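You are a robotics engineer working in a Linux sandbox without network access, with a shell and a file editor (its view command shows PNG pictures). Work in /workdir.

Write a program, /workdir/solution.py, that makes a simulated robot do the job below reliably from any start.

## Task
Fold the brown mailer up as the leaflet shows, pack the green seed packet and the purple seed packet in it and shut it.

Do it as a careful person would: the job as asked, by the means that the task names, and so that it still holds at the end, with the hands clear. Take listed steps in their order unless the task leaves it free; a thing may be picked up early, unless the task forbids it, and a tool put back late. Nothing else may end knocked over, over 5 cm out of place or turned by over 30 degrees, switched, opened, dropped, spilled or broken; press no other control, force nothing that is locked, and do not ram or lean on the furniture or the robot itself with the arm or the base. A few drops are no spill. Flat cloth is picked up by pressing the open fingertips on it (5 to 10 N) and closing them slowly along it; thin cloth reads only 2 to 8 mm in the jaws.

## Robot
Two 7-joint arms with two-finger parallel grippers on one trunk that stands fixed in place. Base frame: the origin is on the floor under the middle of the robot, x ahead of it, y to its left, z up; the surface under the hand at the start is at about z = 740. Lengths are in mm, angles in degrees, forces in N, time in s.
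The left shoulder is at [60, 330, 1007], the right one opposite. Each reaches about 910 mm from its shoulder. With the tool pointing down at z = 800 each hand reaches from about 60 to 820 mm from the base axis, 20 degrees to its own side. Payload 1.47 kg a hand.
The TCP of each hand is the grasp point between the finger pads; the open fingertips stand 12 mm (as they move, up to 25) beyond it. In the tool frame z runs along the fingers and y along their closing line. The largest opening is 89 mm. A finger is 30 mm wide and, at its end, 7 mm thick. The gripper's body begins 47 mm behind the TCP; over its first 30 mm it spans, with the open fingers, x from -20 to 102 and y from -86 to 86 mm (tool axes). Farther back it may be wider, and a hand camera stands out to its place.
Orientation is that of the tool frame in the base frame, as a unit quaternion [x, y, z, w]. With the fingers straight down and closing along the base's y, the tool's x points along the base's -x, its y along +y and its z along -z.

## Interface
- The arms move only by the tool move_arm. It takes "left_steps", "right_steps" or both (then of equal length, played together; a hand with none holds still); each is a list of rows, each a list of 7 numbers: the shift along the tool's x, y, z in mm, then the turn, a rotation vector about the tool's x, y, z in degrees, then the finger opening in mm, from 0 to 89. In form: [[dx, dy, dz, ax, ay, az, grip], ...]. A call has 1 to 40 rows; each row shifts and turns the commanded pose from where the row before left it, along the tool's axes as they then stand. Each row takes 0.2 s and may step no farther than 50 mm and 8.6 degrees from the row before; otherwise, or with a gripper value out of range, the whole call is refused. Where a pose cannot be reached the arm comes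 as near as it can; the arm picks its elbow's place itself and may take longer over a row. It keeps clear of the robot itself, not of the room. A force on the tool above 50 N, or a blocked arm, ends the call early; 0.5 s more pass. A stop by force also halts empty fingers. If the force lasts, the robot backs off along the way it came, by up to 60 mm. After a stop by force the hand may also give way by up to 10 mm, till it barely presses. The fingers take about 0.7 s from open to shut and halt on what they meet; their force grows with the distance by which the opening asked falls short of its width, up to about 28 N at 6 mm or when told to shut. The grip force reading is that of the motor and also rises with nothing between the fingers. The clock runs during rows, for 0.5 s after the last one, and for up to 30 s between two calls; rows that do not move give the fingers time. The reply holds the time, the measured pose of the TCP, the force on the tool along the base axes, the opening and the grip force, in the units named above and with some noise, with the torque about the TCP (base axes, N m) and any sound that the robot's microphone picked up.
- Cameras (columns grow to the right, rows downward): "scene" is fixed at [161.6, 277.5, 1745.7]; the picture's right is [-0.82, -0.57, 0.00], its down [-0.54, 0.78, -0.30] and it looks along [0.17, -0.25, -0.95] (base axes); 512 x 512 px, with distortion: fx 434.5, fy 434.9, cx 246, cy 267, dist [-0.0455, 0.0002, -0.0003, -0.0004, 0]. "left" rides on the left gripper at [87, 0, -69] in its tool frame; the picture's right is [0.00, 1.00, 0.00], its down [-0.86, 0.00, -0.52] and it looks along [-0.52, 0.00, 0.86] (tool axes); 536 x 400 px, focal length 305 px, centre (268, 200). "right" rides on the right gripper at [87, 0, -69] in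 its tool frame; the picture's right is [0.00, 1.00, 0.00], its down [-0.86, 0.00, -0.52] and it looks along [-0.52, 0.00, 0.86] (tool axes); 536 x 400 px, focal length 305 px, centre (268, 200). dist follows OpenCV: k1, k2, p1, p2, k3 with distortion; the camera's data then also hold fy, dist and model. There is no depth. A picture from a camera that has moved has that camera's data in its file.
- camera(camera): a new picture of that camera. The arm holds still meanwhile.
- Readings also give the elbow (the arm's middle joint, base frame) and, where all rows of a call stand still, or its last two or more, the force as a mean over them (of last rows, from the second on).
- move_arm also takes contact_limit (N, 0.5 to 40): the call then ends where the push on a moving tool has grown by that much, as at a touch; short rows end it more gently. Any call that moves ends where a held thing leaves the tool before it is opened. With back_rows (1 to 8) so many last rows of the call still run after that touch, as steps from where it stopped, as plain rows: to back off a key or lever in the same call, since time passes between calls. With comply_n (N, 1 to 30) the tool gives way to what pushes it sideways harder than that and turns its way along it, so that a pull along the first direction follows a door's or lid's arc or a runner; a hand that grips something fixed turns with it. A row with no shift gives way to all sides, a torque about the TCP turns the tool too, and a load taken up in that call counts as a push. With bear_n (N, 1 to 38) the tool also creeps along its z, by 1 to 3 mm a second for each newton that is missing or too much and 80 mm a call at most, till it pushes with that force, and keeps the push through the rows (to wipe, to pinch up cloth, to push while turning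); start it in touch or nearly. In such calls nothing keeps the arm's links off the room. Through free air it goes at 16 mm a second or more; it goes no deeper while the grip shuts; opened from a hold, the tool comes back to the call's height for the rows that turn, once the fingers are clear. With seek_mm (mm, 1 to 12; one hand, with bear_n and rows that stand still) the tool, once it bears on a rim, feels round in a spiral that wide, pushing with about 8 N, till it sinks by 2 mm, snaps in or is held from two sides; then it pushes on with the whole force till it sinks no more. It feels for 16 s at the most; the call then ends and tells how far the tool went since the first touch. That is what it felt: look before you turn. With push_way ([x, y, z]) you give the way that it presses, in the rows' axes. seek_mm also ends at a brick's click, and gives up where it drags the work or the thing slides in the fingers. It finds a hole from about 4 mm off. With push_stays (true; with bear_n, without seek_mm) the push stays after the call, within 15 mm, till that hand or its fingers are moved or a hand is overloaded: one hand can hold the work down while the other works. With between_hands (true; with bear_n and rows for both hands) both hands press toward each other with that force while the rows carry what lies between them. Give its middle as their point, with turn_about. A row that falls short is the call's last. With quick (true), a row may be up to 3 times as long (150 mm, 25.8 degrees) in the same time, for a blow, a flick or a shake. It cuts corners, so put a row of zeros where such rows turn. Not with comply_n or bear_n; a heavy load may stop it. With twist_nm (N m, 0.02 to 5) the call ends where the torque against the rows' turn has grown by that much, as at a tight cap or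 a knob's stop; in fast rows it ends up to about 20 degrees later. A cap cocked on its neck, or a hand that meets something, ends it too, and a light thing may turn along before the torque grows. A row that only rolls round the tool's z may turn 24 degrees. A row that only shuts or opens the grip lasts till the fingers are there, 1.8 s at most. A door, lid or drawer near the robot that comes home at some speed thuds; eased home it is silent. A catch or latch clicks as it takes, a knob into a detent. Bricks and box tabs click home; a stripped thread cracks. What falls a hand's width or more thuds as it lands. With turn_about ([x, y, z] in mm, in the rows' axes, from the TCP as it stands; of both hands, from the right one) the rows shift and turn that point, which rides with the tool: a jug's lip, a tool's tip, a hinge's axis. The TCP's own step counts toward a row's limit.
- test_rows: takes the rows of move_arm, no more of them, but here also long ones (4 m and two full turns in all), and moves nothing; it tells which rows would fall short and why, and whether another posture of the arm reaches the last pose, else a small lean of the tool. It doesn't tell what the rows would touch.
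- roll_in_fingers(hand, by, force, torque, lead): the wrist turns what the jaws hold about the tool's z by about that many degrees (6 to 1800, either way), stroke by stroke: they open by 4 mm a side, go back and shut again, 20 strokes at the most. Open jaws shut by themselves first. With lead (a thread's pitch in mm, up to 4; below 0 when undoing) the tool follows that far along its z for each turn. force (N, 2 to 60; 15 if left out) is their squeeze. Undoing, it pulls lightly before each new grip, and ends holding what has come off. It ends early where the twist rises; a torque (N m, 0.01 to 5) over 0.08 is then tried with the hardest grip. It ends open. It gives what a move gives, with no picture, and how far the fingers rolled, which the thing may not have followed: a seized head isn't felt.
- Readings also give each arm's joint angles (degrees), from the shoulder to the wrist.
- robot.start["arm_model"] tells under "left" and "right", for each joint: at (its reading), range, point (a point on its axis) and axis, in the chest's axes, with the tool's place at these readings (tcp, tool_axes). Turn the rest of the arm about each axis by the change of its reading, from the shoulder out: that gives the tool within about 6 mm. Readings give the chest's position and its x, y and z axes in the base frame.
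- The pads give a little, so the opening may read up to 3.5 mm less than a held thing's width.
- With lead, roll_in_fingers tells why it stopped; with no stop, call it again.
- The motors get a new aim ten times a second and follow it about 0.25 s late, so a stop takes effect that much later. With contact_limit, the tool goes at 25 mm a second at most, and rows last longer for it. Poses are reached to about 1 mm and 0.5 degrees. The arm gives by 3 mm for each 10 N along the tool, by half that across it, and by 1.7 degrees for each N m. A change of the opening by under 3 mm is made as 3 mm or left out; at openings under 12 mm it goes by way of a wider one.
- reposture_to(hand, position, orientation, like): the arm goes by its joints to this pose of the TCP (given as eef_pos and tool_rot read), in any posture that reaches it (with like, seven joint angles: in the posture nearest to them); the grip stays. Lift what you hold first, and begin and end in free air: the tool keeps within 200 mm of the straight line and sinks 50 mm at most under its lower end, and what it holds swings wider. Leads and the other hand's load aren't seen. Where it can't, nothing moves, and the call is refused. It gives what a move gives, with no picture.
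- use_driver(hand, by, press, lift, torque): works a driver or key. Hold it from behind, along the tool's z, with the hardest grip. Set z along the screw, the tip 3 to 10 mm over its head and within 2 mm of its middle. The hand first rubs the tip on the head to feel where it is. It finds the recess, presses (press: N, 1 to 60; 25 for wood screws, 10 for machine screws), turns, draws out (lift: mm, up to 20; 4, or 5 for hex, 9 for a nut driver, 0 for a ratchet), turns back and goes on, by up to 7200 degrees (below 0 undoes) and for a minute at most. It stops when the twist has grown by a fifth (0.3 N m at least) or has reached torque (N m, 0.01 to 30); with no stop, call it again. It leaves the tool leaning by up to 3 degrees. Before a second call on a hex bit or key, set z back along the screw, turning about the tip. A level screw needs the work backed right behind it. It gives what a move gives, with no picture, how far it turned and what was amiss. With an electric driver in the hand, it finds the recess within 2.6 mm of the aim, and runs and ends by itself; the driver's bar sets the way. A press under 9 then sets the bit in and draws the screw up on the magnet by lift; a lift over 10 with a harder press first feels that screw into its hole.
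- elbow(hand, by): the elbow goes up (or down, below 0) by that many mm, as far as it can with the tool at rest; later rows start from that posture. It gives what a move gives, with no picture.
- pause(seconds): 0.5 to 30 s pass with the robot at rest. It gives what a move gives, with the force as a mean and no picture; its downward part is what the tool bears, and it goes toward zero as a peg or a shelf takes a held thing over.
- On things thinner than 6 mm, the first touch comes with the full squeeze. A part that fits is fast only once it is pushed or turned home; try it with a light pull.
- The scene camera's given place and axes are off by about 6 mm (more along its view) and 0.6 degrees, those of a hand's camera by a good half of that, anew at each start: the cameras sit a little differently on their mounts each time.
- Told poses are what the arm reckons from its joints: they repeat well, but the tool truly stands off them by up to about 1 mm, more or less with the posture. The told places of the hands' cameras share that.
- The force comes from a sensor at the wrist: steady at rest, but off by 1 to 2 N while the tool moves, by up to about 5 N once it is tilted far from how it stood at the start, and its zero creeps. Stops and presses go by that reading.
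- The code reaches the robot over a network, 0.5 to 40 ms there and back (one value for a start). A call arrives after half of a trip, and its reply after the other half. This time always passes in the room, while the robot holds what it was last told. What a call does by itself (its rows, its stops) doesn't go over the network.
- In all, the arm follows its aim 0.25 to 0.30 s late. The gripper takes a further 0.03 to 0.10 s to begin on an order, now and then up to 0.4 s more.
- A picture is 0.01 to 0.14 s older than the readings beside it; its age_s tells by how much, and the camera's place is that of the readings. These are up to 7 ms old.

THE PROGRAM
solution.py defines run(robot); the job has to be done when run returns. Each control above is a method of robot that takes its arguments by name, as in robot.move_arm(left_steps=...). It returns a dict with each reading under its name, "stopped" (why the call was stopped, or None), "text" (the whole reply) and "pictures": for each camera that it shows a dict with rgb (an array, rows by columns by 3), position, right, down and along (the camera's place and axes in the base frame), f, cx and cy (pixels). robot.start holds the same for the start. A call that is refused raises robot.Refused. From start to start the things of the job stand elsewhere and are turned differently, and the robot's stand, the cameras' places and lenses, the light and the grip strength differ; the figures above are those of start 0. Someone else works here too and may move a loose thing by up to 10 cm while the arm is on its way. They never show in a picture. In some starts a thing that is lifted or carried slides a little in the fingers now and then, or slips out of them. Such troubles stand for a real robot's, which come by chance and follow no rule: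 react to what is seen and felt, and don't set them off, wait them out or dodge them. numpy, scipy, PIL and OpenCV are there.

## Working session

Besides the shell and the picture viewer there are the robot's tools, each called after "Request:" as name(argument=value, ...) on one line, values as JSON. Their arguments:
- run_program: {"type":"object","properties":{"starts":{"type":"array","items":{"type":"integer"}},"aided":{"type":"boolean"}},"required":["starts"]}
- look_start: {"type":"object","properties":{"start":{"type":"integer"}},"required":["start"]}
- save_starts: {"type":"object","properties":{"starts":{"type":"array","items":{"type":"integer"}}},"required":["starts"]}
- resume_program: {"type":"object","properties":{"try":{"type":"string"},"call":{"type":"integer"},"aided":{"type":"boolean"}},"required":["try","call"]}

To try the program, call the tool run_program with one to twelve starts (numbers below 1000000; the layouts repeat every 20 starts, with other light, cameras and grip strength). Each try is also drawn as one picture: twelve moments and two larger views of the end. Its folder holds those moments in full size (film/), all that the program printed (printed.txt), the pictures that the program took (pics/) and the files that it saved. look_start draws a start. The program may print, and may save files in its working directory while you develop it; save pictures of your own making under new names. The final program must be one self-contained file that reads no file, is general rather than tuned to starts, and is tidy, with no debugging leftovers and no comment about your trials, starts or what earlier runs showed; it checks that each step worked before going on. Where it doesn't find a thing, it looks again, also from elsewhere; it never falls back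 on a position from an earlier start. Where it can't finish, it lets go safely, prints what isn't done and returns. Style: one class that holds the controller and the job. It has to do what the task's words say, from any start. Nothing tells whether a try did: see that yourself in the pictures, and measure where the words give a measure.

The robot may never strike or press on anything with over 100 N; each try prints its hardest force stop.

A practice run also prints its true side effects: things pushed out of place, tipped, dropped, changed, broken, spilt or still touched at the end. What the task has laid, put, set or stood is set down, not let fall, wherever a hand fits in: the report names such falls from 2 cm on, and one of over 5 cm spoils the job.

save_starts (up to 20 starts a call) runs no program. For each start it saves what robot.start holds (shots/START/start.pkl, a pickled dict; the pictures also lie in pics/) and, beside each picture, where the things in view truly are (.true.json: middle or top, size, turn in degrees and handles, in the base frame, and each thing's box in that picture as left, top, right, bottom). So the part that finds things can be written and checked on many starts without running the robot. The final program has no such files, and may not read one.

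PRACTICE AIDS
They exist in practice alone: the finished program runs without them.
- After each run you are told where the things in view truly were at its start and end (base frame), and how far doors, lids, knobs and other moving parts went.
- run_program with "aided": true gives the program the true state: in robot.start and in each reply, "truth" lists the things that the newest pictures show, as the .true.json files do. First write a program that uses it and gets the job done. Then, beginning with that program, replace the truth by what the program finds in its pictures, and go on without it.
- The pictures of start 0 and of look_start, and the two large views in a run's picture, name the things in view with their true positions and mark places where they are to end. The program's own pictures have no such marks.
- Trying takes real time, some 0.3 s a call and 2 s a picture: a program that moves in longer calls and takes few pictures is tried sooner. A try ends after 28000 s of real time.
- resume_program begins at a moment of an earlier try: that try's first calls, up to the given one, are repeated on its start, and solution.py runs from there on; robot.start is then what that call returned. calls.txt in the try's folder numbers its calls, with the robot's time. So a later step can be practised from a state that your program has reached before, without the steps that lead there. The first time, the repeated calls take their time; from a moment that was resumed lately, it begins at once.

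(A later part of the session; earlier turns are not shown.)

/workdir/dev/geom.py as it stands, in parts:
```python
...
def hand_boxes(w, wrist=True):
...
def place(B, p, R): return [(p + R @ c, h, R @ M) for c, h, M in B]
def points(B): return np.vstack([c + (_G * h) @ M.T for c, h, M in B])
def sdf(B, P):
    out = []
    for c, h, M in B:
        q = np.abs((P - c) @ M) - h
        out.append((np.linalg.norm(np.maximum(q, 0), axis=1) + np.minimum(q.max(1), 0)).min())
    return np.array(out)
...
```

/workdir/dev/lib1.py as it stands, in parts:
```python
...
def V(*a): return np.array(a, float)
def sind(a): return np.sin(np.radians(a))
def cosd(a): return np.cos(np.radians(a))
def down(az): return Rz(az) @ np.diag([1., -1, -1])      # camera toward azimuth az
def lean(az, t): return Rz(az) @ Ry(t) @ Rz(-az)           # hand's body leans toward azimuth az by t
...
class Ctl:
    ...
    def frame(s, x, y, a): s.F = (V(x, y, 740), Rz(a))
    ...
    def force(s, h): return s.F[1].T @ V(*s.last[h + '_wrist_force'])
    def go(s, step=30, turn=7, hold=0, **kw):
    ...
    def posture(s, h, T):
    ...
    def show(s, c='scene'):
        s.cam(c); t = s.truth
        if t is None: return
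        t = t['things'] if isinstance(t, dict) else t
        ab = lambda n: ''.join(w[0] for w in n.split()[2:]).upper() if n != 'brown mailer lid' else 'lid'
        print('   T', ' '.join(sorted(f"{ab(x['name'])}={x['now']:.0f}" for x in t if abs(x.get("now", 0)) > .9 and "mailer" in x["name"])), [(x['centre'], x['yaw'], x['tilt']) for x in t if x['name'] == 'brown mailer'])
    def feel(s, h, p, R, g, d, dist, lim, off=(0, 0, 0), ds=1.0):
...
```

Request:
resume_program(try="012_start7", call=88, aided=true)

```text
start 7: the program ran to its end; ended at 313 s after 35 calls; force stops 0; side effects: seed box is still touched; picture: runs/015_start7/film.png
truly, at the start (base frame, mm): brown mailer middle [341.0, 143.0, 741.0], turned -88.0 degrees; seed packet middle [246.0, -74.0, 749.0], turned -6.0 degrees; brown mailer inside top [345.0, 143.0, 743.0], turned -88.0 degrees; seed packet middle [463.0, -40.0, 749.0], turned -101.0 degrees; drive brush middle [436.0, -173.0, 769.0], turned -90.0 degrees; brown mailer left back ear middle [416.0, 242.0, 741.0], turned to 0.0 degrees (shut 90.0, open 0.0); brown mailer left lid wing middle [495.0, 238.0, 741.0], turned to 0.0 degrees (shut 90.0, open 0.0); brown mailer left wall top middle [336.0, 286.0, 741.0], turned to -0.0 degrees (shut 90.0, open 0.0); brown mailer left inner wall middle [335.0, 319.0, 741.0], turned to -0.0 degrees (shut 90.0, open 0.0); brown mailer left outer wall middle [337.0, 252.0, 741.0], turned to -0.0 degrees (shut 90.0, open 0.0); short brush middle [420.0, -241.0, 769.0], turned -90.0 degrees; divider middle [395.0, 511.0, 789.0], turned 0.0 degrees; roller rest middle [420.0, -206.0, 747.0], turned -90.0 degrees; brown mailer back wall middle [421.0, 146.0,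 741.0], turned to -0.0 degrees (shut 90.0, open 0.0); brown mailer lid middle [499.0, 149.0, 741.0], turned to -0.0 degrees (shut 90.0, open 0.0); brown mailer right inner wall middle [348.0, -33.0, 741.0], turned to -0.0 degrees (shut 90.0, open 0.0)
truly, at the end (base frame, mm): brown mailer middle [357.0, 143.0, 741.0], turned -85.0 degrees; seed packet middle [246.0, -74.0, 749.0], turned -6.0 degrees; brown mailer inside top [361.0, 143.0, 743.0], turned -85.0 degrees; seed packet middle [463.0, -40.0, 749.0], turned -101.0 degrees; brown mailer left outer wall middle [348.0, 251.0, 742.0], turned to 0.1 degrees (shut 90.0, open 0.0); brown mailer front wall middle [297.0, 138.0, 769.0], turned to 68.1 degrees (shut 90.0, open 0.0); brown mailer left back ear middle [427.0, 245.0, 742.0], turned to 0.1 degrees (shut 90.0, open 0.0); brown mailer right front ear middle [305.0, 42.0, 768.0], turned to -0.0 degrees (shut 90.0, open 0.0); brown mailer left wall top middle [346.0, 285.0, 742.0], turned to -0.0 degrees (shut 90.0, open 0.0); brown mailer left front ear middle [290.0, 234.0, 768.0], turned to 0.0 degrees (shut 90.0, open 0.0); brown mailer back wall middle [436.0, 149.0, 741.0], turned to 0.0 degrees (shut 90.0, open 0.0); brown mailer left inner wall middle [343.0, 318.0, 742.0], turned to -0.0 degrees (shut 90.0, open 0.0); brown mailer right outer wall middle [366.0, 34.0, 742.0], turned to 0.0 degrees (shut 90.0, open 0.0); brown mailer right wall top middle [368.0, 0.0, 742.0], turned to -0.0 degrees (shut 90.0, open 0.0); brown mailer left lid wing middle [507.0, 244.0, 742.0], turned to 0.1 degrees (shut 90.0, open 0.0); brown mailer right inner wall middle [371.0, -33.0, 742.0], turned to -0.0 degrees (shut 90.0, open 0.0)
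truly, parts that move: brown mailer left back ear turns from 90 (shut) to 0 (open) degrees: 0 at the start, 0 to 0.1 on the way, 0.1 at the end; brown mailer left lid wing turns from 90 (shut) to 0 (open) degrees: 0 at the start, 0 to 0.1 on the way, 0.1 at the end; brown mailer left wall top turns from 90 (shut) to 0 (open) degrees: -0 at the start, -0 to -0 on the way, -0 at the end; brown mailer left inner wall turns from 90 (shut) to 0 (open) degrees: -0 at the start, -0 to -0 on the way, -0 at the end; brown mailer left outer wall turns from 90 (shut) to 0 (open) degrees: -0 at the start, -0 to 0.2 on the way, 0.1 at the end; brown mailer back wall turns from 90 (shut) to 0 (open) degrees: -0 at the start, -0 to 0.1 on the way, 0 at the end; brown mailer lid turns from 90 (shut) to 0 (open) degrees: -0 at the start, -0.1 to -0 on the way, -0.1 at the end; brown mailer right inner wall turns from 90 (shut) to 0 (open) degrees: -0 at the start, -0 to -0 on the way, -0 at the end
90 [-2.51, -0.49, -0.28]   T FW=88 [([355.0, 143.0, 741.0], -86.0, 0)]
back [0.09, -0.14, 0.27]   T FW=44 [([356.0, 143.0, 741.0], -86.0, 0)]
90 [-2.31, -0.57, -0.13]   T FW=88 [([356.0, 143.0, 741.0], -86.0, 0)]
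back [-0.14, 0.18, 0.06]   T FW=47 [([356.0, 143.0, 741.0], -86.0, 0)]
90 [-2.41, -0.15, 0.53][-2.02, -0.32, 0.79]   T FW=88 [([356.0, 143.0, 741.0], -86.0, 0)]
back [-0.28, 0.15, 0.14]   T FW=51 [([356.0, 143.0, 741.0], -86.0, 0)]
90 [-2.07, -0.47, -0.47][-1.81, -0.2, -0.08][-1.73, -0.33, -0.14][-1.66, -0.45, -0.18][-1.66, -0.52, -0.19]   T FW=87 [([357.0, 143.0, 741.0], -86.0, 0)]
back [-0.01, 0.02, -0.03]   T FW=51 [([357.0, 143.0, 741.0], -86.0, 0)]
120 [-2.81, 0.58, 1.45]   T FW=115 [([357.0, 143.0, 741.0], -86.0, 0)]
back [-0.01, 0.13, -0.06]   T FW=59 [([357.0, 143.0, 741.0], -86.0, 0)]
120 [-2.3, 1.55, 2.36][-2.17, 1.17, 2.25][-1.71, 0.82, 2.25][-1.51, 0.66, 2.21]   T FW=116 [([357.0, 143.0, 741.0], -85.0, 0)]
back [0.03, 0.27, 0.05]   T FW=68 [([357.0, 143.0, 741.0], -85.0, 0)]
   T FW=68 [([357.0, 143.0, 741.0], -85.0, 0)]
```

```bash
cd /workdir
cat > dev/model.py <<'EOF'
# ---- the blank: name -> (parent, hinge point, hinge axis, outline) in flat coordinates (u, v)
def blank():
    P = {'base': (None, None, None, [(-49, -78.5), (49, -78.5), (49, 78.5), (-49, 78.5)]),
         'FW': ('base', (-49, 0), (0, 1), [(-49, -75), (-49, 75), (-109, 75), (-109, -75)]),
         'BW': ('base', (49, 0), (0, -1), [(49, -75), (110, -75), (110, 75), (49, 75)]),
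         'lid': ('BW', (110, 0), (0, -1), [(110, -67), (204.5, -67), (204.5, 67), (110, 67)]),
         'TF': ('lid', (204.5, 0), (0, -1), [(204.5, -61), (240, -61), (252, -55), (257.5, -42), (257.5, 42), (252, 55), (240, 61), (204.5, 61)])}
    for n, s in (('L', 1), ('R', -1)):
        m = lambda pts: [(u, s * v) for u, v in pts]
        ear = [(52, 75), (52, 114), (55, 118), (91, 118), (105, 97), (106, 75)]
        P[n + 'FE'] = ('FW', (0, s * 75), (s, 0), m([(-u, v) for u, v in ear]))
        P[n + 'BE'] = ('BW', (0, s * 75), (s, 0), m(ear))
        P[n + 'OW'] = ('base', (0, s * 78.5), (s, 0), m([(-49.5, 78.5), (49.5, 78.5), (49.5, 139.5), (-49.5, 139.5)]))
        P[n + 'WT'] = (n + 'OW', (0, s * 139.5), (s, 0), m([(-45.5, 139.5), (45.5, 139.5), (45.5, 146), (-45.5, 146)]))
        P[n + 'IW'] = (n + 'WT', (0, s * 146), (s, 0), m([(-45.5, 146), (45.5, 146), (42, 204), (-42, 204)]))
        P[n + 'LW'] = ('lid', (0, s * 67), (s, 0), m([(113, 67), (114, 77), (122, 91), (135, 102), (155, 113), (180, 113), (197, 67)]))
    return P
BLANK = blank()
def fold(ang):
    "name -> (R, t) taking flat points (u, v, z) to the folded state"
    X = {}
    for n, (par, h, ax, _) in BLANK.items():
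        if par is None: X[n] = (np.eye(3), np.zeros(3)); continue
        M = Rot.from_rotvec(V(*ax, 0) * ang.get(n, 0), degrees=True).as_matrix(); h = V(*h, 1.5); R, t = X[par]
        X[n] = (R @ M, R @ (h - M @ h) + t)
    return X
def panel_points(n, d=4):
    o = np.array(BLANK[n][3], np.float32); lo, hi = o.min(0), o.max(0)
    g = [(u, v) for u in np.arange(lo[0], hi[0], d) for v in np.arange(lo[1], hi[1], d) if cv2.pointPolygonTest(o, (float(u), float(v)), False) > 0]
    for a, b in zip(o, np.roll(o, -1, 0)):
        g += [tuple(a + (b - a) * k) for k in np.arange(0, 1, d / 2 / np.linalg.norm(b - a))]
    g = np.array(g, float); return np.c_[g, np.full(len(g), 1.5)]
PTS = {n: panel_points(n) for n in BLANK}
def clearance(T, ang):
    "distance of a hand (TCP pose in the mailer frame) from each panel and the table"
    B = place(hand_boxes(T[2]), *T[:2]); out = {}
    for n, (R, t) in fold(ang).items():
        d = sdf(B, PTS[n] @ R.T + t); out[n] = (round(d.min() - 1.5, 1), int(d.argmin()))
    out['table'] = (round(points(B)[:, 2].min(), 1), 0)
    return out
def draw(Ts, ang, views=((180, 0), (90, 0), (180, 89), (215, 30)), s=1.25, c=(0, 0, 100), size=(420, 380)):
    faces = []
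    for n, (R, t) in fold(ang).items():
        o = np.array(BLANK[n][3], float); faces.append((np.c_[o, np.full(len(o), 1.5)] @ R.T + t, (90, 150, 200)))
    for T, col in zip(Ts, ((200, 120, 120), (120, 200, 120), (120, 120, 200))):
        for cc, h, M in place(hand_boxes(T[2]), *T[:2]):
            for k in range(3):
                for sg in (-1, 1):
                    q = np.roll(np.array([(sg, -1, -1), (sg, 1, -1), (sg, 1, 1), (sg, -1, 1)]), k, 1)
                    faces.append((cc + (q * h) @ M.T, col))
    ims = []
    for az, el in views:
        e = V(cosd(az) * cosd(el), sind(az) * cosd(el), sind(el)); r = V(-sind(az), cosd(az), 0); up = np.cross(e, r)
        im = np.full((size[1], size[0], 3), 255, np.uint8)
        for P, col in sorted(faces, key=lambda f: f[0].mean(0) @ e):
            q = np.c_[size[0] / 2 + (P - c) @ r * s, size[1] / 2 - (P - c) @ up * s].astype(np.int32)
            ov = im.copy(); cv2.fillPoly(ov, [q], col); im = cv2.addWeighted(ov, .6, im, .4, 0); cv2.polylines(im, [q], True, tuple(int(x * .5) for x in col), 1)
        ims.append(im)
    return np.hstack(ims)
EOF
cat >> dev/lib1.py <<'EOF'
    def press(s, h, p, R, g, N=22, z=3.0):
        "press the lowest fingertip points on the card at p (u, v)"
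        C = np.array([(a * 15, b * (g / 2 + k), 0) for a in (-1, 1) for b in (-1, 1) for k in (0, 5)]) @ R.T
        low = C[C[:, 2] < C[:, 2].min() + .5].mean(0); q = V(*p, z) - low
        d = N * (V(0, 0, -.15) - .15 * R[2, 2] * R[:, 2])
        s.go(**{h: [s.T(q + V(0, 0, 25), R, g), s.T(q + V(0, 0, 4), R, g)]})
        s.go(**{h: s.T(q + d, R, g)}, step=3, hold=2)
    def up(s, h, d=30, g=None):
        p, R = s.cmd[h]; s.go(**{h: (p + V(0, 0, d), R, s.grip[h] if g is None else g)}, step=20)
    def padoff(s, R, g, toward): return (0, g / 2 * np.sign(R[:, 1] @ V(*toward)), 0)
    def locate(s, cam='scene'):
        s.show(cam); t = s.truth['things'] if isinstance(s.truth, dict) else s.truth
        m = [x for x in t if x['name'] == 'brown mailer']
        if m: s.frame(*m[0]['centre'][:2], m[0]['yaw'] + 90)
EOF
cat > dev/e1.py <<'EOF'
def lift_edge(c, h, e, n, hinge, R, top, N=8, W=50):
    "e: edge point (u, v); n: outward normal; hinge: (u, axis sign)"
    n = V(*n, 0); off = c.padoff(R, W, n); e = V(*e, 0)
    c.go(**{h: [c.T(e + 5 * n + V(0, 0, 30), R, W, off), c.T(e + 5 * n + V(0, 0, 4), R, W, off)]})
    p, f = c.feel(h, e + 5 * n + V(0, 0, 2), R, W, (0, 0, -1), 10, 4, ds=.7, off=off)
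    p, f = c.feel(h, p, R, W, -n, 16, N + 1, ds=1, off=off)
    u0, sg = hinge; r = abs(p[0] - u0)
    for a in (3, 8, 15, 25, top):
        c.go(**{h: c.T((u0 + sg * r * cosd(a), p[1], p[2] + 1.5 + r * sind(a)), R, W, off)}, step=3)
def run(robot):
    c = Ctl(robot); c.frame(341, 143, 2.1)
    RR = lean(180, 4) @ down(90); RL = lean(0, 35) @ down(0); v = -28
    c.posture('right', c.T((-125, v, 150), RR, 50))
    c.posture('left', c.T((15, 0, 150), RL, 89))
    c.press('left', (5, -5), RL, 89, 24)
    lift_edge(c, 'right', (-109, v), (-1, 0), (-49, -1), RR, 45)
    c.show('right')
    def at(a, W=30, v=-40, r=48):
        b = np.clip(90 - a, 0, 20); RR = lean(180, b) @ down(90); off = c.padoff(RR, W, (-1, 0, 0))
        if a < 70: p = V(-49 - 60 * cosd(a), v, 60 * sind(a)) + 12 * V(sind(b), 0, -cosd(b))
        else: p = V(-49 - 1.5 * sind(a) - r * cosd(a), v, 1.5 - 1.5 * cosd(a) + r * sind(a))
        return c.T(p, RR, W, off)
    p, R = c.cmd['right']
    c.go(right=[(p + V(-25, 0, 0), R, 50), at(15, 50)], step=8)
    c.up('left', 40); c.locate('right')
    RL = lean(90, 35) @ down(0)
    c.press('left', (22, 55), RL, 0, 20)
    c.go(right=[at(a, 50) for a in range(15, 71, 5)] + [at(a) for a in range(75, 131, 5)], step=8, hold=2)
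    for a in (135, 140, 145, 150, 155):
        c.go(right=at(a), step=8, hold=2); c.show('right')
        if np.linalg.norm(c.force('right')) > 14: break
    robot.pause(seconds=30); c.show('right')
    c.go(right=[at(b) for b in range(a, 69, -10)], step=10); c.show('right')
    c.up('right', 80); c.up('left', 80); c.show('right')
EOF
cat > dev/mk.sh <<'EOF'
#!/bin/sh
cd /workdir; cat dev/lib1.py dev/geom.py dev/model.py dev/${1:-e1}.py > solution.py
EOF
chmod +x dev/mk.sh; dev/mk.sh
```

```text
(no output)
```

Request:
run_program(starts=[7], aided=true)

```text
start 7: the program ran to its end; ended at 34 s after 32 calls; force stops 0; side effects: seed box is still touched; picture: runs/016_start7/film.png
truly, at the start (base frame, mm): brown mailer middle [341.0, 143.0, 741.0], turned -88.0 degrees; seed packet middle [246.0, -74.0, 749.0], turned -6.0 degrees; brown mailer inside top [345.0, 143.0, 743.0], turned -88.0 degrees; seed packet middle [463.0, -40.0, 749.0], turned -101.0 degrees; drive brush middle [436.0, -173.0, 769.0], turned -90.0 degrees; brown mailer left back ear middle [416.0, 242.0, 741.0], turned to 0.0 degrees (shut 90.0, open 0.0); brown mailer left lid wing middle [495.0, 238.0, 741.0], turned to 0.0 degrees (shut 90.0, open 0.0); brown mailer left wall top middle [336.0, 286.0, 741.0], turned to -0.0 degrees (shut 90.0, open 0.0); brown mailer left inner wall middle [335.0, 319.0, 741.0], turned to -0.0 degrees (shut 90.0, open 0.0); brown mailer left outer wall middle [337.0, 252.0, 741.0], turned to -0.0 degrees (shut 90.0, open 0.0); short brush middle [420.0, -241.0, 769.0], turned -90.0 degrees; divider middle [395.0, 511.0, 789.0], turned 0.0 degrees; roller rest middle [420.0, -206.0, 747.0], turned -90.0 degrees;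 brown mailer back wall middle [421.0, 146.0, 741.0], turned to -0.0 degrees (shut 90.0, open 0.0); brown mailer lid middle [499.0, 149.0, 741.0], turned to -0.0 degrees (shut 90.0, open 0.0); brown mailer right inner wall middle [348.0, -33.0, 741.0], turned to -0.0 degrees (shut 90.0, open 0.0)
truly, at the end (base frame, mm): brown mailer middle [347.0, 143.0, 741.0], turned -86.0 degrees; seed packet middle [246.0, -74.0, 749.0], turned -6.0 degrees; brown mailer inside top [351.0, 143.0, 743.0], turned -86.0 degrees; seed packet middle [463.0, -40.0, 749.0], turned -101.0 degrees; brown mailer front wall middle [268.0, 138.0, 741.0], turned to 0.0 degrees (shut 90.0, open 0.0); brown mailer right front ear middle [275.0, 42.0, 742.0], turned to 0.1 degrees (shut 90.0, open 0.0); brown mailer back wall middle [427.0, 148.0, 742.0], turned to 0.0 degrees (shut 90.0, open 0.0); brown mailer right outer wall middle [354.0, 34.0, 742.0], turned to 0.1 degrees (shut 90.0, open 0.0); brown mailer left outer wall middle [340.0, 251.0, 742.0], turned to 0.4 degrees (shut 90.0, open 0.0); brown mailer right back ear middle [431.0, 51.0, 742.0], turned to 0.1 degrees (shut 90.0, open 0.0); brown mailer left front ear middle [263.0, 234.0, 742.0], turned to 0.0 degrees (shut 90.0, open 0.0); brown mailer left back ear middle [419.0, 243.0, 742.0], turned to 0.0 degrees (shut 90.0, open 0.0); brown mailer right wall top middle [356.0, 0.0, 742.0], turned to -0.0 degrees (shut 90.0, open 0.0); brown mailer left wall top middle [338.0, 285.0, 742.0], turned to -0.0 degrees (shut 90.0, open 0.0); brown mailer lid middle [504.0, 152.0, 742.0], turned to -0.0 degrees (shut 90.0, open 0.0); brown mailer right inner wall middle [358.0, -33.0, 742.0], turned to -0.0 degrees (shut 90.0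, open 0.0)
truly, parts that move: brown mailer left back ear turns from 90 (shut) to 0 (open) degrees: 0 at the start, 0 to 0 on the way, 0 at the end; brown mailer left lid wing turns from 90 (shut) to 0 (open) degrees: 0 at the start, 0 to 0 on the way, 0 at the end; brown mailer left wall top turns from 90 (shut) to 0 (open) degrees: -0 at the start, -0 to -0 on the way, -0 at the end; brown mailer left inner wall turns from 90 (shut) to 0 (open) degrees: -0 at the start, -0 to -0 on the way, -0 at the end; brown mailer left outer wall turns from 90 (shut) to 0 (open) degrees: -0 at the start, -0 to 0.4 on the way, 0.4 at the end; brown mailer back wall turns from 90 (shut) to 0 (open) degrees: -0 at the start, -0 to -0 on the way, 0 at the end; brown mailer lid turns from 90 (shut) to 0 (open) degrees: -0 at the start, -0 to -0 on the way, -0 at the end; brown mailer right inner wall turns from 90 (shut) to 0 (open) degrees: -0 at the start, -0 to -0 on the way, -0 at the end
posture right [ 72.    2.1   0.1 124.2  -4.8  52.4 -17.2] 0.0 [59.0, 2.2, 13.1, 124.1, -5.1, 52.5, -16.9] [-0.3  0.1 -0. ] None
posture left [ 22.4   8.7  -0.1 118.5  13.8  85.4  19.3] 0.0 [25.8, 8.9, -3.6, 118.5, 14.2, 85.6, 18.7] [-0.1 -0.  -0.6] None
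9s l tip[-7.5 -5.1 15.8] e[-0.2 -0.1  0.2] 0.3 F[ 1.1 -1.2 -0.3] w88.9 
11s l tip[-7.8 -4.5 11.1] e[1.  0.4 5.4] 0.2 F[-2.   1.7 16.8] w89.3 
12s r tip[-89.2 -28.7   5.4] e[-0.1 -0.6 -0.4] 0.2 F[-0.2 -0.2  0.1] w50.2 
feel right [-114.   -28.    -1.5] tip [-89.  -27.5   2.4] [0.1 0.  2.1 2.3 4.5] [-0.5 -1.6  4.6]
feel right [-98.  -28.   -1.5] tip [-80.5 -27.    2. ] [0.8 2.4 2.8 2.8 2.6 2.6 2.6 3.3 4.8 5.1 6.4 8.3 8.5 8.7 8.4 9.9] [-10.3  -1.7   6.4]
31s r tip[-78.4 -28.    3. ] e[-5.1  0.  -1.5] 0.9 F[-6.9  0.4 -0.1] w51.7 
32s r tip[-78.  -28.1   5.8] e[-5.1 -0.  -3. ] 0.9 F[-7.6 -0.8 -0.8] w51.7 
33s r tip[-77.  -28.2  12.2] e[-5.3 -0.2 -2.5] 0.9 F[-7.4 -0.4 -1.2] w51.7 
   !! hands [10.3  5.5]
34s r tip[-68.2 -28.2  22.3] e[ 0.4 -0.2 -0.2] 0.2 F[ 0.1 -0.2 -0.1] w50.2 
   !! hands [ 2.8 -1.  -1. ]
```

```bash
cd /workdir; ls; ls dev runs; wc -l dev/*.py
```

```text
dev
pics
runs
shots
solution.py
start0
dev:
e1.py
geom.py
lib0.py
lib1.py
m.py
mk.sh
model.py
rect.py

runs:
002_start7
003_start7
004_start7
005_start7
006_start7
007_start7
008_start7
009_start7
010_start7
011_start7
012_start7
013_start7
014_start7
015_start7
016_start7
   34 dev/e1.py
   34 dev/geom.py
   44 dev/lib0.py
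  144 dev/lib1.py
   12 dev/m.py
   59 dev/model.py
   25 dev/rect.py
  352 total
```

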